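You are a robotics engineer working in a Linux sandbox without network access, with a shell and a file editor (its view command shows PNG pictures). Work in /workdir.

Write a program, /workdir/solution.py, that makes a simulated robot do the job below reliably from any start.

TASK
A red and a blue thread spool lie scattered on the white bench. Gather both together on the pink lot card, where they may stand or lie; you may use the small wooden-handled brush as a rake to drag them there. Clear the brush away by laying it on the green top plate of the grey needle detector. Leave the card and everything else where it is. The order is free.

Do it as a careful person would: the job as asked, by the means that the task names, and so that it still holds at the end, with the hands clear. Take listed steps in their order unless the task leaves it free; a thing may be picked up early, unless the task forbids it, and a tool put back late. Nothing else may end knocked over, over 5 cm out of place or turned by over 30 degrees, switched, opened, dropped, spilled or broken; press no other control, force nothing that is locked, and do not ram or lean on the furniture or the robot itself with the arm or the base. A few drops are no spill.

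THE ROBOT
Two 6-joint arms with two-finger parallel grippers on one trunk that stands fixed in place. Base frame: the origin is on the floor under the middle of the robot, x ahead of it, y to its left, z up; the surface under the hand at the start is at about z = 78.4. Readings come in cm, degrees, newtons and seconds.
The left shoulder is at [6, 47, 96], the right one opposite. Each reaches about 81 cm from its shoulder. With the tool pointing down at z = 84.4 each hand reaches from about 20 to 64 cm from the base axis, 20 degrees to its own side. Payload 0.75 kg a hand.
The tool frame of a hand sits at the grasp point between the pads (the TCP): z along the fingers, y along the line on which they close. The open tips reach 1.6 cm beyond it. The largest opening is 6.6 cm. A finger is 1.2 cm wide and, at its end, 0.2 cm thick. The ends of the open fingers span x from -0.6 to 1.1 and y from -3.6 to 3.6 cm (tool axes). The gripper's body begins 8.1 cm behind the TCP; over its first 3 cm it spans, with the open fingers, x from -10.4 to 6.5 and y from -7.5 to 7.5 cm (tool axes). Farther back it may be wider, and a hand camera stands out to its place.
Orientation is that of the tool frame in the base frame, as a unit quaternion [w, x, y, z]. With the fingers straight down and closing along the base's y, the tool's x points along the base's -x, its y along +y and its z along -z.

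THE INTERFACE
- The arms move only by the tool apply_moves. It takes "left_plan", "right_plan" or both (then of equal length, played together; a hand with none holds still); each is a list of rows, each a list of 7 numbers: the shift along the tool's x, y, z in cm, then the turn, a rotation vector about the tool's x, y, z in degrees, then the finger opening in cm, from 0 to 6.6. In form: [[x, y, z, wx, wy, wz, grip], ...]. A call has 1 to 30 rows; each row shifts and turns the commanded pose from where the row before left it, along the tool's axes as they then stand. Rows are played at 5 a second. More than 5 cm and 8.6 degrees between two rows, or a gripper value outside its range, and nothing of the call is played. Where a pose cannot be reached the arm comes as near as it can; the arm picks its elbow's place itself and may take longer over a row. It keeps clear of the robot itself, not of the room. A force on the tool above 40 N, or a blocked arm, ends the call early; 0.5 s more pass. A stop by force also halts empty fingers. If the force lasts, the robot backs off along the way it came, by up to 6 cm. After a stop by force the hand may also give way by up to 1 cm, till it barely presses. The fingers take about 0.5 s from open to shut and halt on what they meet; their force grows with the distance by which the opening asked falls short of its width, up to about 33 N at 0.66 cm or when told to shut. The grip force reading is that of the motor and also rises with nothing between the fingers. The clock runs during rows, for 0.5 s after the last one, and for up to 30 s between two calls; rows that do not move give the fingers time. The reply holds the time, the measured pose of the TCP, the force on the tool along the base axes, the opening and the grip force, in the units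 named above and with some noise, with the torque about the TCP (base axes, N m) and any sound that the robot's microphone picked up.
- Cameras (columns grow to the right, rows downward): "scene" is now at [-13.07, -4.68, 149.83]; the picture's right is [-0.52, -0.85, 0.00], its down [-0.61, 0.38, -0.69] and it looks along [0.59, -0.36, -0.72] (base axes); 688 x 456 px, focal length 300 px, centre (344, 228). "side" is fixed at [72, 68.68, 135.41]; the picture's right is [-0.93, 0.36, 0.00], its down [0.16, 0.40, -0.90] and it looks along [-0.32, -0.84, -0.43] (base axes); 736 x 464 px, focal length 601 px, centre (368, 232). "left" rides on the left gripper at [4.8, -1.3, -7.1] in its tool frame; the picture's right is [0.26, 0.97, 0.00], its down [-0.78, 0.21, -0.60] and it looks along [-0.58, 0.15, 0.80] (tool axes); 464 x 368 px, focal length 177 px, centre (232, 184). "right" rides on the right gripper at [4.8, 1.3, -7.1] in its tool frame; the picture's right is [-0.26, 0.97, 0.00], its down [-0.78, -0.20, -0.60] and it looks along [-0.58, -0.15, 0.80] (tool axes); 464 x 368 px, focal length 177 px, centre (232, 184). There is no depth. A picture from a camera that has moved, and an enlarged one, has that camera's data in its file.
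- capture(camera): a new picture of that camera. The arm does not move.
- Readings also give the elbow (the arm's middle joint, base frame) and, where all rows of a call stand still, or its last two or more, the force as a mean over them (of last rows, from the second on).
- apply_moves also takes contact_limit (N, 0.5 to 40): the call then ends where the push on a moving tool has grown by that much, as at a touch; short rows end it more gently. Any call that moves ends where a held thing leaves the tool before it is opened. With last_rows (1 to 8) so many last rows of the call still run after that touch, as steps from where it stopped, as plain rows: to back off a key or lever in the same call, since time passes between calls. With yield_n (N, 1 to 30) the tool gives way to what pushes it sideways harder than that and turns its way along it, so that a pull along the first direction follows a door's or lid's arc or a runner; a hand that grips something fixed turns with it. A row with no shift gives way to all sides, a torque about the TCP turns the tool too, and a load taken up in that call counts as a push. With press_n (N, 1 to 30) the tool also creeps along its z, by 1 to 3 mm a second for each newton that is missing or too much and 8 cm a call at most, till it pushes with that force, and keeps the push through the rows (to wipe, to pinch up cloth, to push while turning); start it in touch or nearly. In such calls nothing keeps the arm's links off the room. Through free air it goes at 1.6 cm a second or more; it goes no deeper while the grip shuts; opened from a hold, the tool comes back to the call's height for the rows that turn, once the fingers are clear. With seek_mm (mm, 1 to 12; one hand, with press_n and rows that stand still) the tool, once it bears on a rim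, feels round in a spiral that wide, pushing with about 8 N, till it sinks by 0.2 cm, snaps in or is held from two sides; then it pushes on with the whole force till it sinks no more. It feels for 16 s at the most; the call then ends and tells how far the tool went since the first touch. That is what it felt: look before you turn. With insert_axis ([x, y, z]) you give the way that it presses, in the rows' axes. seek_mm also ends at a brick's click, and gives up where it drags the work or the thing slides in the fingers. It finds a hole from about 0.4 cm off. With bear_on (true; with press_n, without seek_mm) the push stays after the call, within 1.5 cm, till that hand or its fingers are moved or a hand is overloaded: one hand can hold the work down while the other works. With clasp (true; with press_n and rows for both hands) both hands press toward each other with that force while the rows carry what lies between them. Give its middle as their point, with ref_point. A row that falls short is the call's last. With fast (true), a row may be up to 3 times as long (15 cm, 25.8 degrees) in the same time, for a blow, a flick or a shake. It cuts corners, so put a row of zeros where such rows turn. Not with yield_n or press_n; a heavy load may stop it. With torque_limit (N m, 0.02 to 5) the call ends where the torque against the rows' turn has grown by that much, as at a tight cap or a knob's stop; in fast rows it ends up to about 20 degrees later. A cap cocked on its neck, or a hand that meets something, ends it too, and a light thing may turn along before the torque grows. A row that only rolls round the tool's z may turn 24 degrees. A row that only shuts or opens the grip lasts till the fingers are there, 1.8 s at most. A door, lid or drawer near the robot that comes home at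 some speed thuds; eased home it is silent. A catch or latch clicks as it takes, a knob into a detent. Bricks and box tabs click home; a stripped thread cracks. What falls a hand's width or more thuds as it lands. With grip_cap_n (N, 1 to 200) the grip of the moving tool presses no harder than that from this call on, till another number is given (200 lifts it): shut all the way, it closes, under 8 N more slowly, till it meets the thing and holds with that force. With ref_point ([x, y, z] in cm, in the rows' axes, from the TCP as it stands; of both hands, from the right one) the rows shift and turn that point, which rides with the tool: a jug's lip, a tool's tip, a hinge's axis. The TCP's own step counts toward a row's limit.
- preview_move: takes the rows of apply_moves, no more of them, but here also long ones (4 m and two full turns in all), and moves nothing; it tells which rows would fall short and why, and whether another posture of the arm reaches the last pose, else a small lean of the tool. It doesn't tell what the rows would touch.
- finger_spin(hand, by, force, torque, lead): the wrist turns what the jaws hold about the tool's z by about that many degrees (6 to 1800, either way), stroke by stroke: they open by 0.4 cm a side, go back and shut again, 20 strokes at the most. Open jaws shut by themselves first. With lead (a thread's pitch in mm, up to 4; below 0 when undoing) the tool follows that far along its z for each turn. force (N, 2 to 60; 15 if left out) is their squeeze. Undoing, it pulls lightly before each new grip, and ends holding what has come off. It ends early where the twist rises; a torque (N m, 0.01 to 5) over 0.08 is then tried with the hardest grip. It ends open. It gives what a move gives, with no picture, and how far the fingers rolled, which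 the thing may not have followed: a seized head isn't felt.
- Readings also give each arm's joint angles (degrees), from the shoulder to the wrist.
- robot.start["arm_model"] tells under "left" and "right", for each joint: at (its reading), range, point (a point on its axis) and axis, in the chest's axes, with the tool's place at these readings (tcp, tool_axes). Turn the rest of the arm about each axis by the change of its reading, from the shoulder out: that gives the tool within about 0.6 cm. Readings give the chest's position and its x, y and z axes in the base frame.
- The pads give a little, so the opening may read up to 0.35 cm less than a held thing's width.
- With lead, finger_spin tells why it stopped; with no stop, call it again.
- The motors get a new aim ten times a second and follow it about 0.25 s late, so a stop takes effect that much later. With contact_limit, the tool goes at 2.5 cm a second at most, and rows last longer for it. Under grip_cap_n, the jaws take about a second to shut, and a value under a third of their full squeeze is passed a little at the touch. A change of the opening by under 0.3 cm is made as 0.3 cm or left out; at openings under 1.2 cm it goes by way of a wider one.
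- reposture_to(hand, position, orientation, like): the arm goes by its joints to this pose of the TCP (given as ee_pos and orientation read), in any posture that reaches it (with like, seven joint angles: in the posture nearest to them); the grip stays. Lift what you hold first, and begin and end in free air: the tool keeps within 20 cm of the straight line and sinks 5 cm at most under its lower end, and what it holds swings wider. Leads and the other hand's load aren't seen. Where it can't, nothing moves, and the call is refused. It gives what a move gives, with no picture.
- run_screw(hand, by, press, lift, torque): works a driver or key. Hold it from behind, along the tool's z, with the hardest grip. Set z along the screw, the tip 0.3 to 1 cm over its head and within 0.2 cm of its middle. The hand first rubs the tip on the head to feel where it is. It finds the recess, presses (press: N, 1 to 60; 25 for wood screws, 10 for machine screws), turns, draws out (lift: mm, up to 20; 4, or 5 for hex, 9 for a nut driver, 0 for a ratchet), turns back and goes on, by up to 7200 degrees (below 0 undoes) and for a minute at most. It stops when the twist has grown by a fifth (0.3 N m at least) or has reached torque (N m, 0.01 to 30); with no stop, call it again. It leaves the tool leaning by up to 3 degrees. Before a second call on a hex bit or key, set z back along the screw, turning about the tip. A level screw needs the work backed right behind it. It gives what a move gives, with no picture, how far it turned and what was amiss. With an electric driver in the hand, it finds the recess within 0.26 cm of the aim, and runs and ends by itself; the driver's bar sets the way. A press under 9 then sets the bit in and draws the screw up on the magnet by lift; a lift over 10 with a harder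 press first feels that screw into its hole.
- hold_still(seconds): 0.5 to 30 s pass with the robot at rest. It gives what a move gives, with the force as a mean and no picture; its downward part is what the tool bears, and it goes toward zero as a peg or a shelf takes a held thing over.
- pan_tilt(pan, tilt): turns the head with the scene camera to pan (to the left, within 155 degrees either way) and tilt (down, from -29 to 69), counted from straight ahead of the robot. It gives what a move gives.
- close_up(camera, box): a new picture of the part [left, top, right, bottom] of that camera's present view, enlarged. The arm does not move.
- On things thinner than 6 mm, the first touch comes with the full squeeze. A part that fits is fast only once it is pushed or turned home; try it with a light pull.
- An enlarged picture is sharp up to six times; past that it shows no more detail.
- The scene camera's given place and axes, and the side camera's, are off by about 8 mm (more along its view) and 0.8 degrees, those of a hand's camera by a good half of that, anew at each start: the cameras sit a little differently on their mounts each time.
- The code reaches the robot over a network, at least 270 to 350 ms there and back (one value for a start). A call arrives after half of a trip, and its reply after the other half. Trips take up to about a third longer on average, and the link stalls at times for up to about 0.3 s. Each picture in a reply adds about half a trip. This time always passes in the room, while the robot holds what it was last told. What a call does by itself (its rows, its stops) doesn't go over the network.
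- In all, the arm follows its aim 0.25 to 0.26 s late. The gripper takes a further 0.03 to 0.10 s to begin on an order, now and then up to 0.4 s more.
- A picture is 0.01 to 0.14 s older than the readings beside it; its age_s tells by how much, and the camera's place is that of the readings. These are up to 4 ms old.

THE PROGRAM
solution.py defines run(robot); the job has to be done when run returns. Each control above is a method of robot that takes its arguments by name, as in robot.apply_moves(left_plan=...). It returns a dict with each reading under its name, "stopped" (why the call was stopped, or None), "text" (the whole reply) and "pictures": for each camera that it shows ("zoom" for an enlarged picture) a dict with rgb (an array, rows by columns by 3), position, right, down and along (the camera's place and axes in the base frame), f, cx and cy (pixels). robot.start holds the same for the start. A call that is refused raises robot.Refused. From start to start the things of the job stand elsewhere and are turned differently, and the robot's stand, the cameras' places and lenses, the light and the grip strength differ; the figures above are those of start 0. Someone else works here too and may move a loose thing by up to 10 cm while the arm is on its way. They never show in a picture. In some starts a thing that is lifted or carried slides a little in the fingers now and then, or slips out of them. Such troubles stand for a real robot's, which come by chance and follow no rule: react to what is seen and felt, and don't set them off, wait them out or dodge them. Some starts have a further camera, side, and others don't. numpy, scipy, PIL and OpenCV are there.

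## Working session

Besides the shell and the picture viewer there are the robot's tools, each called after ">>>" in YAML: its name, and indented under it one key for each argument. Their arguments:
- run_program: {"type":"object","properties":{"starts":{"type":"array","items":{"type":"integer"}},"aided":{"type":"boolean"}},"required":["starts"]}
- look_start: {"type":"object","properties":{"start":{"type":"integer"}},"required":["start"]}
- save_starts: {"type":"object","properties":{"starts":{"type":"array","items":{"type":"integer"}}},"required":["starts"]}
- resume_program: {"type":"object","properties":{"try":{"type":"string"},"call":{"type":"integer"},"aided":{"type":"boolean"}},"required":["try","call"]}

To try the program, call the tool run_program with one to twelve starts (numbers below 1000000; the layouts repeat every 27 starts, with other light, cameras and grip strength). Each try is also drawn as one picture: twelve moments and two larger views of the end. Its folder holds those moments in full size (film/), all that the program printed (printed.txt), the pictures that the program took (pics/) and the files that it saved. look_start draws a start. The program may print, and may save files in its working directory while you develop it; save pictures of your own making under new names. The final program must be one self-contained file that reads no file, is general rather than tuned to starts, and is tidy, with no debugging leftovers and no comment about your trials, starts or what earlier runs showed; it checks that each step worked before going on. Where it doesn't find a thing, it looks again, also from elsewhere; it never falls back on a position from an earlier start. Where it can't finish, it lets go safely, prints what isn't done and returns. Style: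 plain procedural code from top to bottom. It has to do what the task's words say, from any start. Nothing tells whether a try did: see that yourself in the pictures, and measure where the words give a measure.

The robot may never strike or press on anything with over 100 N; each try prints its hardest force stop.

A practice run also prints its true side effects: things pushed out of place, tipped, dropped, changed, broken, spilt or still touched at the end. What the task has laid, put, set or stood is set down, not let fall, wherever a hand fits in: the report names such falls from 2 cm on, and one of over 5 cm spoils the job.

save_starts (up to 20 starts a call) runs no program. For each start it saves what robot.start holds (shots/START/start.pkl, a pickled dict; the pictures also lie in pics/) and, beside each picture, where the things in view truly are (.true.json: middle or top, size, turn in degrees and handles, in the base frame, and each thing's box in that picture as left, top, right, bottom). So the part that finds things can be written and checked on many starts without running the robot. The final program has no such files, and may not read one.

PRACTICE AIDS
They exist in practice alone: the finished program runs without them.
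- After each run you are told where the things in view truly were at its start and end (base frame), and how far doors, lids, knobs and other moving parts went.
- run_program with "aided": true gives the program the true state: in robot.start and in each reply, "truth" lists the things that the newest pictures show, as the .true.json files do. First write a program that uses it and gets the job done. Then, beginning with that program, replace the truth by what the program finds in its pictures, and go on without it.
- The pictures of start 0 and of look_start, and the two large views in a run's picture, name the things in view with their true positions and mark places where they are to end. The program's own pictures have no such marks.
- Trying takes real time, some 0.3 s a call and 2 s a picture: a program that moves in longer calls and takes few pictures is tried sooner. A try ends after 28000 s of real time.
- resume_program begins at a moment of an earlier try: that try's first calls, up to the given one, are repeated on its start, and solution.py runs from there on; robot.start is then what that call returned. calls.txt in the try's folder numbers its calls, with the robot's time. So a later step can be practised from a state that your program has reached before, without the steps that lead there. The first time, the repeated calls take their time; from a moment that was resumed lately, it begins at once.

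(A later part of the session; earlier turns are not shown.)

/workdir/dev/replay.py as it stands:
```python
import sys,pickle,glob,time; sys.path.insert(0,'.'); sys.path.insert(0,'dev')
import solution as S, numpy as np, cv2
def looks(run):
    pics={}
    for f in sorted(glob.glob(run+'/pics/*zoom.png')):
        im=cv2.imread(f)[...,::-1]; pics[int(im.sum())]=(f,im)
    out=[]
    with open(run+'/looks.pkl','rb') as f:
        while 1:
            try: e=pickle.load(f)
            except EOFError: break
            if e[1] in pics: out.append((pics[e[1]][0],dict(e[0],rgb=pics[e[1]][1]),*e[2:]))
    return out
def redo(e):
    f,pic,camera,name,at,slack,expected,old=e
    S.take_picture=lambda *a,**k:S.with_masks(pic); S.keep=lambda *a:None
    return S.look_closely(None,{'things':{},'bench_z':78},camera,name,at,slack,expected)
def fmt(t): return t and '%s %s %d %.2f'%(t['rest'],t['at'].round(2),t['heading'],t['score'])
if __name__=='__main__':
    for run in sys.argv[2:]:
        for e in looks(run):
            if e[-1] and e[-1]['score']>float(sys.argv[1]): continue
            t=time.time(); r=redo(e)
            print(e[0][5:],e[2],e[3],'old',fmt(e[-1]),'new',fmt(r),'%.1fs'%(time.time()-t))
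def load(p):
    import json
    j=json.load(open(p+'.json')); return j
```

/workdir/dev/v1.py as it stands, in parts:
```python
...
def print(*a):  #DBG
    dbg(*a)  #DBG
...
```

>>> run_program:
  starts: [108,109,110,112,113,114,115,116,117,118,119,120]

```text
start 108: the program ran to its end; ended at 509 s after 329 calls; force stops 0; side effects: none; picture: runs/015_start108/film.png
truly, at the start (base frame, cm): thread spool middle [42.3, 7.4, 79.5], turned 151.0 degrees; lot card top [40.5, -7.4, 77.4], turned -76.0 degrees; thread spool middle [29.5, 3.2, 79.5], turned -90.0 degrees; suede brush middle [30.3, -40.7, 78.7], turned 19.0 degrees; detector plate top [77.0, -24.6, 85.5], turned -90.0 degrees; lot card middle [40.5, -7.4, 77.4], turned -73.0 degrees; count key middle [54.8, -6.8, 82.5], slid to -0.0 (shut 0.0, open 0.5); zero key middle [54.9, -8.8, 82.5], slid to -0.0 (shut 0.0, open 0.5); tally counter middle [54.8, -7.6, 79.7], turned -89.0 degrees; single boot upper from beside the counter middle [60.6, 8.2, 84.0]; single boot upper from before the crate middle [59.6, 28.0, 84.0]; detector test card middle [56.1, -17.5, 77.6], turned -83.0 degrees
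truly, at the end (base frame, cm): thread spool middle [41.7, -9.4, 79.5], turned -175.0 degrees; lot card top [40.5, -7.4, 77.4], turned -76.0 degrees; thread spool middle [40.1, -4.6, 79.5], turned -110.0 degrees; suede brush middle [75.8, -31.2, 86.9], turned -149.0 degrees; detector plate top [77.0, -24.6, 85.5], turned -90.0 degrees
truly, parts that move: count key slides from 0 (shut) to 5 (open) mm: -0 at the start, -0 to -0 on the way, -0 at the end; zero key slides from 0 (shut) to 5 (open) mm: -0 at the start, -0 to -0 on the way, -0 at the end; detector power key slides from 0 (shut) to 2 (open) mm: -0 at the start, -0 to -0 on the way, -0 at the end

start 109: the program ran to its end; ended at 176 s after 131 calls; force stops 0; side effects: none; picture: runs/015_start109/film.png
truly, at the start (base frame, cm): thread spool middle [38.0, 17.6, 79.2], turned 59.0 degrees; lot card top [42.9, 4.3, 77.1], turned -55.0 degrees; thread spool middle [34.2, -4.3, 79.2], turned 88.0 degrees; suede brush middle [27.8, -25.1, 78.5], turned 94.0 degrees; detector plate top [76.2, -17.9, 85.2], turned -93.0 degrees; lot card middle [42.9, 4.3, 77.1], turned -52.0 degrees; zero key middle [56.0, 1.1, 82.2], slid to -0.0 (shut 0.0, open 0.5); detector test card middle [56.5, -7.7, 77.3], turned -87.0 degrees; count key middle [56.1, 3.1, 82.2], slid to -0.0 (shut 0.0, open 0.5); tally counter middle [56.1, 2.3, 79.5], turned -93.0 degrees; eraser middle [53.3, -35.1, 77.7], turned -23.0 degrees; detector power key middle [62.5, -33.1, 82.0], slid to -0.0 (shut 0.0, open 0.2); single boot upper from beside the counter middle [63.2, 17.5, 83.7]
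truly, at the end (base frame, cm): thread spool middle [40.8, 5.2, 79.3], turned 61.0 degrees; lot card top [42.9, 4.3, 77.1], turned -55.0 degrees; thread spool middle [44.2, 1.5, 79.3], turned 97.0 degrees; suede brush middle [72.4, -30.2, 86.7], turned -152.0 degrees; detector plate top [76.2, -17.9, 85.2], turned -93.0 degrees
truly, parts that move: zero key slides from 0 (shut) to 5 (open) mm: -0 at the start, -0 to -0 on the way, -0 at the end; count key slides from 0 (shut) to 5 (open) mm: -0 at the start, -0 to -0 on the way, -0 at the end; detector power key slides from 0 (shut) to 2 (open) mm: -0 at the start, -0 to -0 on the way, -0 at the end

start 110: the program ran to its end; ended at 159 s after 123 calls; force stops 0; side effects: none; picture: runs/015_start110/film.png
truly, at the start (base frame, cm): thread spool middle [61.5, 26.0, 80.0], turned -83.0 degrees; lot card top [50.7, 4.6, 77.9], turned -52.0 degrees; thread spool middle [57.0, 14.6, 80.0], turned -34.0 degrees; suede brush middle [35.6, -9.3, 79.3], turned -142.0 degrees; detector plate top [77.1, -21.5, 86.0], turned -129.0 degrees; eraser middle [48.5, -22.4, 78.5], turned -59.0 degrees; detector power key middle [57.1, -26.1, 82.8], slid to -0.0 (shut 0.0, open 0.2); lot card middle [50.7, 4.6, 77.9], turned -49.0 degrees; detector test card middle [66.8, -1.8, 78.1], turned -123.0 degrees
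truly, at the end (base frame, cm): thread spool middle [52.9, 3.0, 80.1], turned -112.0 degrees; lot card top [50.8, 4.5, 77.9], turned -52.0 degrees; thread spool middle [49.3, 6.3, 80.1], turned -44.0 degrees; suede brush middle [72.4, -25.9, 87.5], turned -164.0 degrees; detector plate top [77.1, -21.5, 86.0], turned -129.0 degrees
truly, parts that move: detector power key slides from 0 (shut) to 2 (open) mm: -0 at the start, -0 to -0 on the way, -0 at the end; zero key slides from 0 (shut) to 5 (open) mm: -0 at the start, -0 to -0 on the way, -0 at the end; count key slides from 0 (shut) to 5 (open) mm: -0 at the start, -0 to -0 on the way, -0 at the end

start 112: the program ran to its end; ended at 211 s after 156 calls; force stops 0; side effects: none; picture: runs/015_start112/film.png
truly, at the start (base frame, cm): thread spool middle [38.8, 72.3, 80.4], turned -51.0 degrees; lot card top [33.2, 50.7, 78.3], turned -138.0 degrees; thread spool middle [45.2, 54.7, 80.4], turned -121.0 degrees; suede brush middle [52.3, 22.5, 79.7], turned 52.0 degrees; detector plate top [79.4, 32.4, 86.4], turned -85.0 degrees; lot card middle [33.2, 50.7, 78.3], turned -135.0 degrees; zero key middle [56.5, 48.1, 83.4], slid to -0.0 (shut 0.0, open 0.5); count key middle [56.4, 50.1, 83.4], slid to -0.0 (shut 0.0, open 0.5); tally counter middle [56.4, 49.3, 80.7], turned -85.0 degrees; detector test card middle [58.4, 39.5, 78.5], turned -79.0 degrees; eraser middle [59.4, 11.9, 78.8], turned -15.0 degrees
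truly, at the end (base frame, cm): thread spool middle [31.1, 49.3, 80.5], turned -50.0 degrees; lot card top [33.2, 50.7, 78.3], turned -138.0 degrees; thread spool middle [34.6, 52.7, 80.5], turned -120.0 degrees; suede brush middle [77.8, 43.8, 87.9], turned 164.0 degrees; detector plate top [79.4, 32.4, 86.4], turned -85.0 degrees; lot card middle [33.2, 50.7, 78.3], turned -135.0 degrees; zero key middle [56.5, 48.1, 83.4], slid to -0.0 (shut 0.0, open 0.5); count key middle [56.4, 50.1, 83.4], slid to -0.0 (shut 0.0, open 0.5)
truly, parts that move: zero key slides from 0 (shut) to 5 (open) mm: -0 at the start, -0 to -0 on the way, -0 at the end; count key slides from 0 (shut) to 5 (open) mm: -0 at the start, -0 to -0 on the way, -0 at the end; detector power key slides from 0 (shut) to 2 (open) mm: -0 at the start, -0 to -0 on the way, -0 at the end

start 113: the program ran to its end; ended at 152 s after 116 calls; force stops 0; side effects: none; picture: runs/015_start113/film.png
truly, at the start (base frame, cm): thread spool middle [51.2, 7.3, 79.8], turned 46.0 degrees; lot card top [32.6, -12.9, 77.7], turned 174.0 degrees; thread spool middle [43.4, 2.7, 79.8], turned 66.0 degrees; suede brush middle [29.2, -26.7, 79.0], turned -114.0 degrees; detector plate top [76.4, -22.2, 85.8], turned -96.0 degrees; lot card middle [32.6, -12.9, 77.7], turned 177.0 degrees; eraser middle [52.7, -38.1, 78.2], turned -26.0 degrees; detector test card middle [57.3, -10.9, 77.9], turned -90.0 degrees; detector power key middle [61.9, -36.6, 82.6], slid to -0.0 (shut 0.0, open 0.2); count key middle [57.5, -0.1, 82.8], slid to -0.0 (shut 0.0, open 0.5); tally counter middle [57.4, -0.9, 80.0], turned -96.0 degrees
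truly, at the end (base frame, cm): thread spool middle [29.3, -13.3, 79.8], turned 56.0 degrees; lot card top [32.6, -13.0, 77.7], turned 174.0 degrees; thread spool middle [35.4, -13.3, 79.8], turned 65.0 degrees; suede brush middle [74.4, -32.7, 87.2], turned -153.0 degrees; detector plate top [76.4, -22.2, 85.8], turned -96.0 degrees
truly, parts that move: detector power key slides from 0 (shut) to 2 (open) mm: -0 at the start, -0 to -0 on the way, -0 at the end; count key slides from 0 (shut) to 5 (open) mm: -0 at the start, -0 to -0 on the way, -0 at the end; zero key slides from 0 (shut) to 5 (open) mm: -0 at the start, -0 to -0 on the way, -0 at the end

start 114: the program ran to its end; ended at 210 s after 154 calls; force stops 0; side effects: none; picture: runs/015_start114/film.png
truly, at the start (base frame, cm): thread spool middle [48.3, -2.6, 80.4], turned -174.0 degrees; lot card top [35.3, -34.2, 78.3], turned -118.0 degrees; thread spool middle [26.9, -4.6, 80.4], turned -98.0 degrees; suede brush middle [36.9, -49.2, 79.7], turned -17.0 degrees; detector plate top [77.8, -38.7, 86.4], turned -93.0 degrees; top boot upper from the right pile of two middle [55.0, 68.3, 85.8]; bottom boot upper from the right pile of two middle [55.1, 68.3, 84.9]; leather offcut middle [40.2, 75.6, 78.4], turned -103.0 degrees; leather offcut middle [45.5, 77.2, 78.4], turned -103.0 degrees; lot card middle [35.3, -34.2, 78.3], turned -115.0 degrees; single boot upper from beside the glue smear middle [71.3, 38.9, 84.9]; top boot upper from the left pile of two middle [53.1, 88.0, 85.8]; bottom boot upper from the left pile of two middle [53.2, 88.0, 84.9]; count key middle [57.7, -17.7, 83.4], slid to -0.0 (shut 0.0, open 0.5); detector test card middle [58.1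, -28.5, 78.5], turned -87.0 degrees
truly, at the end (base frame, cm): thread spool middle [36.7, -32.7, 80.5], turned -165.0 degrees; lot card top [35.3, -34.2, 78.3], turned -118.0 degrees; thread spool middle [34.4, -36.7, 80.5], turned -139.0 degrees; suede brush middle [76.6, -42.7, 87.9], turned -153.0 degrees; detector plate top [77.8, -38.7, 86.4], turned -93.0 degrees; lot card middle [35.3, -34.2, 78.3], turned -115.0 degrees
truly, parts that move: count key slides from 0 (shut) to 5 (open) mm: -0 at the start, -0 to -0 on the way, -0 at the end; detector power key slides from 0 (shut) to 2 (open) mm: -0 at the start, -0 to -0 on the way, -0 at the end; zero key slides from 0 (shut) to 5 (open) mm: -0 at the start, -0 to -0 on the way, -0 at the end

start 115: the program ran to its end; ended at 183 s after 137 calls; force stops 0; side effects: none; picture: runs/015_start115/film.png
truly, at the start (base frame, cm): thread spool middle [35.0, 2.5, 80.2], turned -158.0 degrees; lot card top [41.1, -18.4, 78.1], turned -88.0 degrees; thread spool middle [33.1, 19.0, 80.2], turned -48.0 degrees; suede brush middle [38.9, -34.4, 79.5], turned 166.0 degrees; detector plate top [75.0, -16.1, 86.2], turned -89.0 degrees; lot card middle [41.1, -18.4, 78.1], turned -85.0 degrees; count key middle [53.4, 3.4, 83.2], slid to -0.0 (shut 0.0, open 0.5); zero key middle [53.4, 1.4, 83.2], slid to -0.0 (shut 0.0, open 0.5); eraser middle [53.6, -34.9, 78.7], turned -19.0 degrees; tally counter middle [53.4, 2.6, 80.5], turned -89.0 degrees; detector power key middle [62.5, -32.3, 83.0], slid to -0.0 (shut 0.0, open 0.2); detector test card middle [54.6, -7.4, 78.3], turned -83.0 degrees; single boot upper from beside the counter middle [59.3, 18.3, 84.7]
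truly, at the end (base frame, cm): thread spool middle [41.5, -20.3, 80.3], turned -137.0 degrees; lot card top [41.0, -18.2, 78.1], turned -88.0 degrees; thread spool middle [40.7, -15.0, 80.3], turned -20.0 degrees; suede brush middle [74.6, -26.8, 87.7], turned -141.0 degrees; detector plate top [75.0, -16.1, 86.2], turned -89.0 degrees; single boot upper from before the crate middle [58.4, 38.0, 84.7]
truly, parts that move: count key slides from 0 (shut) to 5 (open) mm: -0 at the start, -0 to -0 on the way, -0 at the end; zero key slides from 0 (shut) to 5 (open) mm: -0 at the start, -0 to -0 on the way, -0 at the end; detector power key slides from 0 (shut) to 2 (open) mm: -0 at the start, -0 to -0 on the way, -0 at the end

start 116: the program ran to its end; ended at 156 s after 117 calls; force stops 0; side effects: none; picture: runs/015_start116/film.png
truly, at the start (base frame, cm): thread spool middle [50.0, 5.3, 80.5], turned -175.0 degrees; lot card top [40.1, -0.8, 78.4], turned 63.0 degrees; thread spool middle [28.3, 16.6, 80.5], turned -132.0 degrees; suede brush middle [30.2, -18.1, 79.8], turned -92.0 degrees; detector plate top [74.9, -12.8, 86.5], turned -93.0 degrees; lot card middle [40.1, -0.8, 78.4], turned 66.0 degrees; count key middle [58.4, 4.8, 83.5], slid to -0.0 (shut 0.0, open 0.5); zero key middle [58.2, 2.8, 83.5], slid to -0.0 (shut 0.0, open 0.5); tally counter middle [58.3, 4.0, 80.8], turned -95.0 degrees; single boot upper from beside the counter middle [65.8, 19.0, 85.0]; detector test card middle [58.5, -6.1, 78.6], turned -89.0 degrees
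truly, at the end (base frame, cm): thread spool middle [38.7, -3.0, 80.6], turned 135.0 degrees; lot card top [40.1, -0.8, 78.4], turned 63.0 degrees; thread spool middle [40.7, 1.6, 80.6], turned -131.0 degrees; suede brush middle [74.1, -22.6, 88.0], turned -140.0 degrees; detector plate top [74.9, -12.8, 86.5], turned -93.0 degrees
truly, parts that move: count key slides from 0 (shut) to 5 (open) mm: -0 at the start, -0 to -0 on the way, -0 at the end; zero key slides from 0 (shut) to 5 (open) mm: -0 at the start, -0 to -0 on the way, -0 at the end; detector power key slides from 0 (shut) to 2 (open) mm: -0 at the start, -0 to -0 on the way, -0 at the end

start 117: the program ran to its end; ended at 195 s after 144 calls; force stops 0; side effects: none; picture: runs/015_start117/film.png
truly, at the start (base frame, cm): thread spool middle [47.5, 70.4, 79.5], turned 45.0 degrees; lot card top [35.5, 44.4, 77.4], turned -131.0 degrees; thread spool middle [24.9, 62.4, 79.5], turned -120.0 degrees; suede brush middle [37.3, 26.1, 78.8], turned 10.0 degrees; detector plate top [79.4, 31.6, 85.5], turned -86.0 degrees; lot card middle [35.5, 44.4, 77.4], turned -128.0 degrees; tied bundle of ten uppers middle [45.1, -84.4, 99.6], turned 3.0 degrees; zero key middle [57.0, 48.0, 82.5], slid to -0.0 (shut 0.0, open 0.5); count key middle [56.8, 50.0, 82.5], slid to -0.0 (shut 0.0, open 0.5); tally counter middle [56.9, 49.2, 79.8], turned -86.0 degrees; detector test card middle [58.5, 39.3, 77.6], turned -80.0 degrees
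truly, at the end (base frame, cm): thread spool middle [33.6, 42.4, 79.6], turned 55.0 degrees; lot card top [35.5, 44.4, 77.4], turned -131.0 degrees; thread spool middle [37.6, 46.5, 79.6], turned -131.0 degrees; suede brush middle [77.4, 45.6, 87.0], turned 179.0 degrees; detector plate top [79.4, 31.6, 85.5], turned -86.0 degrees; lot card middle [35.5, 44.4, 77.4], turned -128.0 degrees; zero key middle [57.0, 48.0, 82.5], slid to -0.0 (shut 0.0, open 0.5); count key middle [56.8, 50.0, 82.5], slid to -0.0 (shut 0.0, open 0.5); tied bundle of ten uppers middle [45.1, -84.4, 99.6], turned 3.0 degrees
truly, parts that move: zero key slides from 0 (shut) to 5 (open) mm: -0 at the start, -0 to -0 on the way, -0 at the end; count key slides from 0 (shut) to 5 (open) mm: -0 at the start, -0 to -0 on the way, -0 at the end

start 118: the program ran to its end; ended at 161 s after 118 calls; force stops 0; side effects: suede brush was dropped, not set down; suede brush was let fall 4 cm into its place; picture: runs/015_start118/film.png
truly, at the start (base frame, cm): thread spool middle [37.9, 72.2, 80.4], turned -167.0 degrees; lot card top [32.4, 33.7, 78.3], turned -104.0 degrees; thread spool middle [35.6, 60.5, 80.4], turned 155.0 degrees; suede brush middle [45.8, 16.7, 79.6], turned 80.0 degrees; detector plate top [80.9, 33.2, 86.3], turned -84.0 degrees; lot card middle [32.4, 33.7, 78.2], turned -101.0 degrees; tied bundle of ten uppers middle [51.8, -84.1, 100.5], turned 6.0 degrees; count key middle [57.6, 50.6, 83.3], slid to -0.0 (shut 0.0, open 0.5); tally counter middle [57.7, 49.8, 80.6], turned -84.0 degrees; detector test card middle [59.8, 40.0, 78.5], turned -78.0 degrees
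truly, at the end (base frame, cm): thread spool middle [33.4, 36.1, 80.4], turned 76.0 degrees; lot card top [32.4, 33.7, 78.3], turned -104.0 degrees; thread spool middle [31.9, 30.9, 80.4], turned 105.0 degrees; suede brush middle [64.6, 33.2, 79.8], turned 111.0 degrees; detector plate top [80.9, 33.2, 86.3], turned -84.0 degrees; lot card middle [32.4, 33.7, 78.2], turned -101.0 degrees; count key middle [57.6, 50.6, 83.3], slid to -0.0 (shut 0.0, open 0.5)
truly, parts that move: count key slides from 0 (shut) to 5 (open) mm: -0 at the start, -0 to -0 on the way, -0 at the end; zero key slides from 0 (shut) to 5 (open) mm: -0 at the start, -0 to -0 on the way, -0 at the end; detector power key slides from 0 (shut) to 2 (open) mm: -0 at the start, -0 to -0 on the way, -0 at the end

start 119: the program ran to its end; ended at 423 s after 304 calls; force stops 0; side effects: none; picture: runs/015_start119/film.png
truly, at the start (base frame, cm): thread spool middle [51.3, 22.2, 80.4], turned -10.0 degrees; lot card top [37.2, -0.2, 78.3], turned -2.0 degrees; thread spool middle [35.6, 7.5, 80.4], turned 94.0 degrees; suede brush middle [41.4, -35.8, 79.6], turned -34.0 degrees; detector plate top [77.6, -20.3, 86.4], turned -95.0 degrees; lot card middle [37.2, -0.2, 78.2], turned 1.0 degrees; count key middle [58.2, 1.4, 83.3], slid to -0.0 (shut 0.0, open 0.5); zero key middle [58.0, -0.6, 83.3], slid to -0.0 (shut 0.0, open 0.5); detector test card middle [58.2, -9.5, 78.5], turned -89.0 degrees; tally counter middle [58.1, 0.6, 80.6], turned -95.0 degrees; eraser middle [54.3, -36.7, 78.8], turned -25.0 degrees; detector power key middle [63.5, -35.1, 83.2], slid to -0.0 (shut 0.0, open 0.2)
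truly, at the end (base frame, cm): thread spool middle [39.3, 0.0, 80.4], turned -41.0 degrees; lot card top [37.2, -0.1, 78.3], turned -2.0 degrees; thread spool middle [34.8, 0.4, 80.4], turned 94.0 degrees; suede brush middle [47.3, -36.6, 79.8], turned -41.0 degrees; detector plate top [77.6, -20.3, 86.4], turned -95.0 degrees
truly, parts that move: count key slides from 0 (shut) to 5 (open) mm: -0 at the start, -0 to -0 on the way, -0 at the end; zero key slides from 0 (shut) to 5 (open) mm: -0 at the start, -0 to -0 on the way, -0 at the end; detector power key slides from 0 (shut) to 2 (open) mm: -0 at the start, -0 to -0 on the way, -0 at the end

start 120: the program ran to its end; ended at 174 s after 133 calls; force stops 0; side effects: none; picture: runs/015_start120/film.png
truly, at the start (base frame, cm): thread spool middle [46.0, 14.4, 80.9], turned 118.0 degrees; lot card top [31.5, -8.2, 78.8], turned 161.0 degrees; thread spool middle [37.3, 1.9, 80.9], turned -95.0 degrees; suede brush middle [47.5, -29.6, 80.1], turned 149.0 degrees; detector plate top [74.9, -20.5, 86.9], turned -92.0 degrees; count key middle [54.2, -0.1, 83.9], slid to -0.0 (shut 0.0, open 0.5); zero key middle [54.1, -2.1, 83.9], slid to -0.0 (shut 0.0, open 0.5); lot card middle [31.5, -8.2, 78.8], turned 164.0 degrees; tally counter middle [54.1, -0.9, 81.1], turned -92.0 degrees; single boot upper from beside the counter middle [60.7, 14.5, 85.4]; eraser middle [52.6, -38.4, 79.3], turned -22.0 degrees; detector test card middle [54.9, -11.0, 79.0], turned -86.0 degrees; detector power key middle [61.7, -36.2, 83.7], slid to -0.0 (shut 0.0, open 0.2); single boot upper from before the crate middle [60.7, 34.3, 85.4]
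truly, at the end (base frame, cm): thread spool middle [33.8, -9.6, 80.9], turned 160.0 degrees; lot card top [31.5, -8.2, 78.8], turned 161.0 degrees; thread spool middle [28.5, -7.5, 80.9], turned -83.0 degrees; suede brush middle [74.2, -31.5, 88.3], turned -140.0 degrees; detector plate top [74.9, -20.5, 86.9], turned -92.0 degrees; eraser middle [52.6, -38.4, 79.3], turned -22.0 degrees
truly, parts that move: count key slides from 0 (shut) to 5 (open) mm: -0 at the start, -0 to -0 on the way, -0 at the end; zero key slides from 0 (shut) to 5 (open) mm: -0 at the start, -0 to -0 on the way, -0 at the end; detector power key slides from 0 (shut) to 2 (open) mm: -0 at the start, -0 to -0 on the way, -0 at the end
```

```bash
cd /workdir && cp solution.py dev/v5.py; python dev/rs.py 015 | cut -c1-230
```

```text
015_start108 
  brush>bench r l0 t0 c0.0+6.5 g3.02 car1.8  low -0.5 [ 0.64 0.02 -0.15] 13.5 2.96 
  brush>plate r l45 t180 c0.5+2.8 g3.08 car2.9  low 0.1 [0.28 0.11 0.79] 10.6 3.08 ?seen brush upright [53.8 73.2 78.8] 40 score 0.69 z 79.4 
  brush>bench l l30 t0 c4.4+8.2 !The brush is not where it was seen. ?seen brush upright [53.9 73.3 78.8] 40 score 0.69 z 79.1 
  brush>bench l l20 t0 c4.6+8.2 !The brush is not where it was seen. ?seen brush upright [53.9 73.3 78.8] 40 score 0.70 z 79.1 
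  brush>bench l l10 t0 c5.7+8.1 !look None tcp [49.48 69.85 86.75] !The brush is not where it was seen. ?seen brush upright [53.9 73.3 78.8] 40 score 0.71 z 79.1 
  red>card l l20 t0 c0.0+0.0 !look None tcp [24.03  3.69 93.02] !The red spool is not where it was seen. ?seen brush upright [53.9 73.3 78.8] 40 score 0.72 z 78.8 
  red>card r l20 t0 c0.0+0.0 g2.01 car0.7  low -0.4 [ 0.59 0.51 -0.02] 10.7 2.01 ?seen brush upright [53.9 73.2 78.8] 40 score 0.70 z 79.1 
  blue>card r l30 t0 c0.0+0.3 !look None tcp [40.6   5.44 85.31] !The blue spool is not where it was seen. ?seen brush upright [53.9 73.3 78.8] 40 score 0.72 z 78.8 
  blue>card r l20 t0 c0.0+0.2 g2.01 car2.9  low -0.7 [ 0.58 0.44 -0.34] 11.7 2.01 ?seen brush upright [53.9 73.3 78.8] 40 score 0.69 z 79.4 
  brush>bench l l30 t0 c5.9+7.5 !The brush is not where it was seen. ?seen brush upright [53.9 73.3 78.8] 40 score 0.69 z 79.4 
  brush>bench l l20 t0 c6.2+7.5 !The brush is not where it was seen. ?seen brush upright [53.9 73.3 78.8] 40 score 0.69 z 79.1 
  brush>bench l l10 t0 c7.4+7.4 !look None tcp [48.55 69.12 89.89] !The brush is not where it was seen. ?seen brush upright [53.9 73.3 78.8] 40 score 0.73 z 79.1 
  brush>bench l l30 t0 c7.4+7.5 !The brush is not where it was seen. ?seen brush upright [53.9 73.3 78.8] 40 score 0.71 z 78.8 
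  brush>bench l l0 t0 c7.4+7.4 !look None tcp [50.26 69.99 92.57] !The brush is not where it was seen. ?seen brush upright [53.8 73.3 78.8] 40 score 0.70 z 79.1 
  brush>bench l l20 t0 c7.9+7.5 !The brush is not where it was seen. ?seen brush upright [53.9 73.3 78.8] 40 score 0.68 z 78.8 
  brush>bench l l10 t0 c8.7+7.4 !look None tcp [50.33 69.92 92.45] !The brush is not where it was seen. ?seen brush upright [53.9 73.3 78.8] 40 score 0.69 z 79.1 !Not done: the brush is not seen on the plate.
015_start109 
  brush>plate r l35 t180 c3.0+2.8 g3.06 car2.8  low 0.5 [ 0.1 -0.16 0.49] 7.2 3.02 
  red>card l l20 t0 c0.0+0.0 g1.94 car0.7  low -0.0 [ 0.46 -0.61 0.03] 9.4 1.94 
  blue>card l l20 t0 c0.0+0.0 !look None tcp [35.94 18.78 85.9 ] !The blue spool is not where it was seen. 
  blue>card l l20 t0 c0.0+0.0 g2.09 car2.5  low -0.4 [ 0.33 -0.49 -0.27] 10.3 2.09 DONE
015_start110 !mount None 
  brush>plate r l40 t180 c0.5+1.7 g3.1 car2.8  low -0.4 [ 0.12 -0.03 -0.17] 8.4 3.1 
  red>card l l20 t0 c0.0+0.0 g2.04 car0.6  low -0.0 [ 0.38 -0.45 -0.08] 6.9 2.04 
  blue>card l l30 t0 c0.0+0.1 g2.11 car3. sheetNone  low -0.2 [ 0.08 -0.2 -0.07] 8.9 2.09 DONE
015_start112 
  brush>bench l l0 t180 c0.4+7.7 g2.83 car0.9  low -0.2 [ 0.47 -0.23 0.06] 9.2 2.83 
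  brush>plate l l45 t180 c0.4+3.1 g3.07 car2.9  low 0.0 [ 0.02 0.07 -0.22] 6.5 3.07 
  red>card l l10 t0 c0.0+0.0 g2.03 car1.  low -0.7 [ 0.13 0.1 -0.48] 16.1 2.02 
  blue>card l l10 t0 c0.0+0.2 g2.02 car1.8  low -0.9 [ 0.19 0.19 -0.6 ] 19.3 2.0 ?seen red spool upright [34.9 52.8 80. ] 43 score 0.71 z 80.1 DONE
015_start113 
  brush>plate r l35 t180 c3.0+3.2 g3.1 car2.9  low 0.5 [ 0.39 -0.03 1.01] 15.4 3.09 
  red>card r l20 t0 c0.0+0.0 g2.01 car0.9  low -0.4 [ 0.21 0.04 -0.1 ] 12.0 2.01 
  blue>card l l30 t0 c0.0+1.0 g2.05 car2.7 sheet[-1.,-0.5,-0.1],4,0.96  low -0.4 [ 0.22 -0.56 -0.36] 8.1 2.05 DONE
015_start114 
  brush>bench r l10 t0 c0.1+7.9 g2.9 car1.9  low -0.2 [ 0.07 0.06 -0.02] 9.1 2.9 
  brush>plate r l45 t180 c0.5+3.2 g3.07 car2.8  low 0.4 [0.09 0.12 0.36] 8.4 3.07 
  red>card r l10 t0 c0.0+0.0 g1.94 car0.9 sheet[-0.4,-0.3,0.3],4,0.98  low -0.2 [ 0.17 -0.12 0.03] 12.4 1.94 
  blue>card r l20 t0 c0.0+0.2 g1.95 car1. sheet[-0.5,-0.5,0.4],4,0.85  low -0.3 [ 0.48 0.05 -0.1 ] 12.1 1.95 DONE
015_start115 
  brush>plate r l45 t180 c1.1+2.8 g3.08 car2.8  low 0.4 [0.3 0.1 1. ] 12.0 3.08 
  red>card r l40 t0 c0.5+0.4 !look None tcp [31.83 16.14 86.61] !The red spool is not where it was seen. 
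  red>card l l40 t0 c0.4+1.0 g2.09 car3.  low -0.0 [ 0.21 -0.26 -0.2 ] 7.7 2.09 
  blue>card r l20 t0 c0.0+0.2 g2.01 car2.6  low -0.7 [ 0.61 0.34 -0.26] 11.8 2.01 DONE
015_start116 
  brush>plate r l45 t180 c0.6+2.8 g3.08 car2.8  low -0.0 [0.39 0.04 0.66] 10.8 3.08 
  red>card l l20 t0 c0.0+0.0 g2.08 car2.7  low -0.4 [ 0.04 0. -0.37] 7.8 2.08 
  blue>card l l20 t0 c0.0+0.2 g2.04 car3.1  low -0.4 [-0.15 -0.13 -0.29] 8.0 2.04 DONE
015_start117 
  brush>plate l l40 t180 c1.9+3.8 !The brush is not where it was seen. 
  brush>plate l l35 t180 c2.0+5.5 g3.15 car2.8  low 0.4 [ 0.19 -0. 0.04] 10.5 3.09 
  red>card l l0 t0 c0.1+0.0 g2.01 car1.4  low -0.7 [ 0.6 -0.09 -0.39] 14.9 1.98 
  blue>card l l20 t0 c0.0+0.3 g2.04 car1.9  low -0.9 [ 0.12 -0.1 -0.35] 16.5 2.01 DONE
015_start118 !mount None !mount None 
  brush>plate l l45 t180 c0.4+2.5 g3.09 !stop: stopped in row 5 (left hand): the held thing left the tool; the  car1.8 !The brush slipped from the fingers. ?seen brush on its right [61.8 33.8 79.4] 106 score 0.95 z 78.8 
  red>card l l10 t0 c0.0+0.0 g2.04 car1.6  low -0.3 [ 0.18 -0.26 -0.12] 13.1 2.03 ?seen brush on its right [61.8 33.8 79.4] 106 score 0.96 z 78.7 
  blue>card l l20 t0 c0.0+0.4 g2.07 car1.6  low -0.8 [ 0.64 -0.2 -0.37] 13.0 1.99 ?seen brush on its right [61.8 33.8 79.4] 106 score 0.95 z 78.8 !Not done: the brush is not seen on the plate.
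015_start119 
  brush>plate r l40 t180 c1.6+2.6 g3.08 !stop: stopped in row 11 (right hand): the held thing left the tool; th car-4. !The brush slipped from the fingers. ?seen brush on its left [ 39.9 -38.1  79.7] 140 score 0.95 z 79.6 
  brush>plate r l45 t180 c0.5+3.3 !The brush is not where it was seen. ?seen brush on its left [ 45.6 -39.   79.7] 138 score 0.92 z 79.7 
  brush>plate r l45 t180 c0.4+3.2 !The brush is not where it was seen. ?seen brush on its left [ 45.6 -39.   79.7] 138 score 0.90 z 79.7 
  brush>plate r l40 t180 c0.4+4.1 !The brush is not where it was seen. ?seen brush on its left [ 45.6 -39.   79.7] 138 score 0.90 z 79.7 
  brush>plate r l50 t180 c0.5+2.7 !The brush is not where it was seen. ?seen brush on its left [ 45.6 -39.   79.7] 138 score 0.90 z 79.7 
  red>card r l20 t0 c0.0+0.0 g2.08 car0.5  low -0.4 [ 0.55 0.53 -0.08] 10.1 2.08 ?seen brush on its left [ 45.6 -39.   79.7] 138 score 0.91 z 79.7 
  blue>card l l20 t0 c0.2+0.2 !The blue spool is not where it was seen. ?seen brush on its left [ 45.6 -39.   79.7] 138 score 0.89 z 79.8 
  blue>card l l10 t0 c0.3+0.2 g2.02 car2.6  low -0.4 [ 0.1 -0.4 -0.37] 11.6 2.02 ?seen brush on its left [ 45.6 -39.   79.7] 138 score 0.91 z 79.7 ?seen blue spool upright [37.3 -2.  80.2] 174 score 0.79 z 80.4 
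  brush>plate r l45 t180 c1.9+3.3 !The brush is not where it was seen. ?seen brush on its left [ 45.6 -39.   79.7] 138 score 0.89 z 79.7 ?seen blue spool upright [37.3 -2.  80.2] 174 score 0.78 z 80.3 
  brush>plate r l35 t180 c0.4+5.5 !The brush is not where it was seen. ?seen brush on its left [ 45.6 -39.   79.7] 138 score 0.91 z 79.7 
  brush>plate r l40 t180 c1.9+4.1 !The brush is not where it was seen. ?seen brush on its left [ 45.6 -39.   79.7] 138 score 0.91 z 79.7 ?seen blue spool upright [37.3 -2.  80.2] 175 score 0.79 z 80.3 
  brush>plate r l50 t180 c2.0+2.8 !The brush is not where it was seen. ?seen brush on its left [ 45.6 -39.   79.7] 138 score 0.90 z 79.7 ?seen blue spool upright [37.3 -2.  80.2] 174 score 0.79 z 80.3 
  brush>plate r l45 t180 c3.5+3.3 !The brush is not where it was seen. ?seen brush on its left [ 45.6 -39.   79.7] 138 score 0.90 z 79.7 
  brush>plate r l35 t180 c1.9+5.0 !The brush is not where it was seen. ?seen brush on its left [ 45.6 -39.   79.7] 138 score 0.91 z 79.7 ?seen blue spool upright [37.3 -2.  80.2] 174 score 0.79 z 80.3 
  brush>plate r l40 t180 c3.4+3.8 !The brush is not where it was seen. ?seen brush on its left [ 45.6 -39.   79.7] 138 score 0.91 z 79.7 ?seen blue spool upright [37.3 -2.  80.2] 174 score 0.79 z 80.4 
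  brush>plate r l50 t180 c3.5+2.6 !The brush is not where it was seen. ?seen brush on its left [ 45.6 -39.   79.7] 138 score 0.91 z 79.7 !Not done: the brush is not seen on the plate.
015_start120 
  brush>plate r l45 t180 c0.4+2.1 g3.07 car2.7  low 0.8 [0.27 0. 1.51] 12.6 3.1 
  red>card r l20 t0 c0.0+0.0 !look None tcp [36.09 -0.18 86.91] !The red spool is not where it was seen. 
  red>card r l20 t0 c0.0+0.0 g2.05 car1.  low -0.5 [-0.13 0.26 -0.16] 12.4 1.98 
  blue>card l l30 t0 c0.5+0.4 g2.02 car2.8  low -0.0 [ 0.08 -0.5 -0.25] 6.2 2.02 DONE
```

```bash
cd /workdir && cat > /tmp/t.py <<'E'
import sys; sys.path.insert(0,'dev')
from replay import *
outs=[]
for run,cam,k in (('runs/015_start118','scene',-1),('runs/015_start119','scene',-1),('runs/015_start119','right',-1),('runs/015_start108','scene',-1)):
    e=[e for e in looks(run) if e[2]==cam and e[3]=='brush'][k]; print(e[0],fmt(e[-1]))
    outs.append(cv2.resize(e[1]['rgb'][...,::-1],(480,340)))
cv2.imwrite('/tmp/m.png',np.vstack([np.hstack(outs[:2]),np.hstack(outs[2:])]))
E
python /tmp/t.py; grep -h -B1 -A1 "held thing left" runs/01*/log.txt | cut -c1-60,130-230
```

```text
runs/015_start118/pics/136_zoom.png on its right [62.5  34.   78.81] 105 0.95
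runs/015_start119/pics/333_zoom.png on its left [ 45.52 -38.93  79.73] 137 0.91
runs/015_start119/pics/326_zoom.png on its right [ 47.65 -38.99  79.44] -45 0.93
runs/015_start108/pics/362_zoom.png upright [53.67 73.04 79.06] 39 0.69
    swung [ 55.   1.  -0. 146. -81.  19. 109.]
    stop: stopped in row 1 (left hand): the held thing left  [29.56 24.91 83.28]
    carried [-44.8 -26.6  -8.7] 0.0 [ 54.   3.   0. 146. -80
--
    path z [ 2.  2.  2.  2.  3.  6.  8.  8.  8.  8. 10. 11. 
    stop: stopped in row 9 (left hand): the held thing left [51.13 24.5  85.94]
    carried [-21.8 -11.4  -4.7] 0.0 [  11.   33.    0.   92.
--
    path z [ 2.  2.  2.  2.  3.  5.  8.  9.  9.  9.  9. 10. 
    stop: stopped in row 9 (left hand): the held thing left ] [54.57 32.77 88.31]
    carried [-21.5 -16.6  -4.5] 0.0 [ 32.  30.   0.  94. -53
--
    path z [ 2.  2.  2.  2.  2.  2.  2.  5.  7.  8.  8. 10. 
    stop: stopped in row 5 (left hand): the held thing left 8] [63.99 35.87 92.15] [  3.  30.   0.  85.  42.  35. -60.]
    carried [-12.2 -11.2   1.8] 0.0 [  3.  30.   0.  85.  42
--
    path z [ 2.  2.  2.  5.  5.  5.  5.  6.  9. 10. 10. 10. 
    stop: stopped in row 11 (right hand): the held thing lef] [ 50.74 -35.99  86.74] [  -1.   38.    0.   81.   38.   82. -120.]
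    carried [-22.5  -2.1  -4. ] 0.0 [  -1.   38.    0.   81.
```

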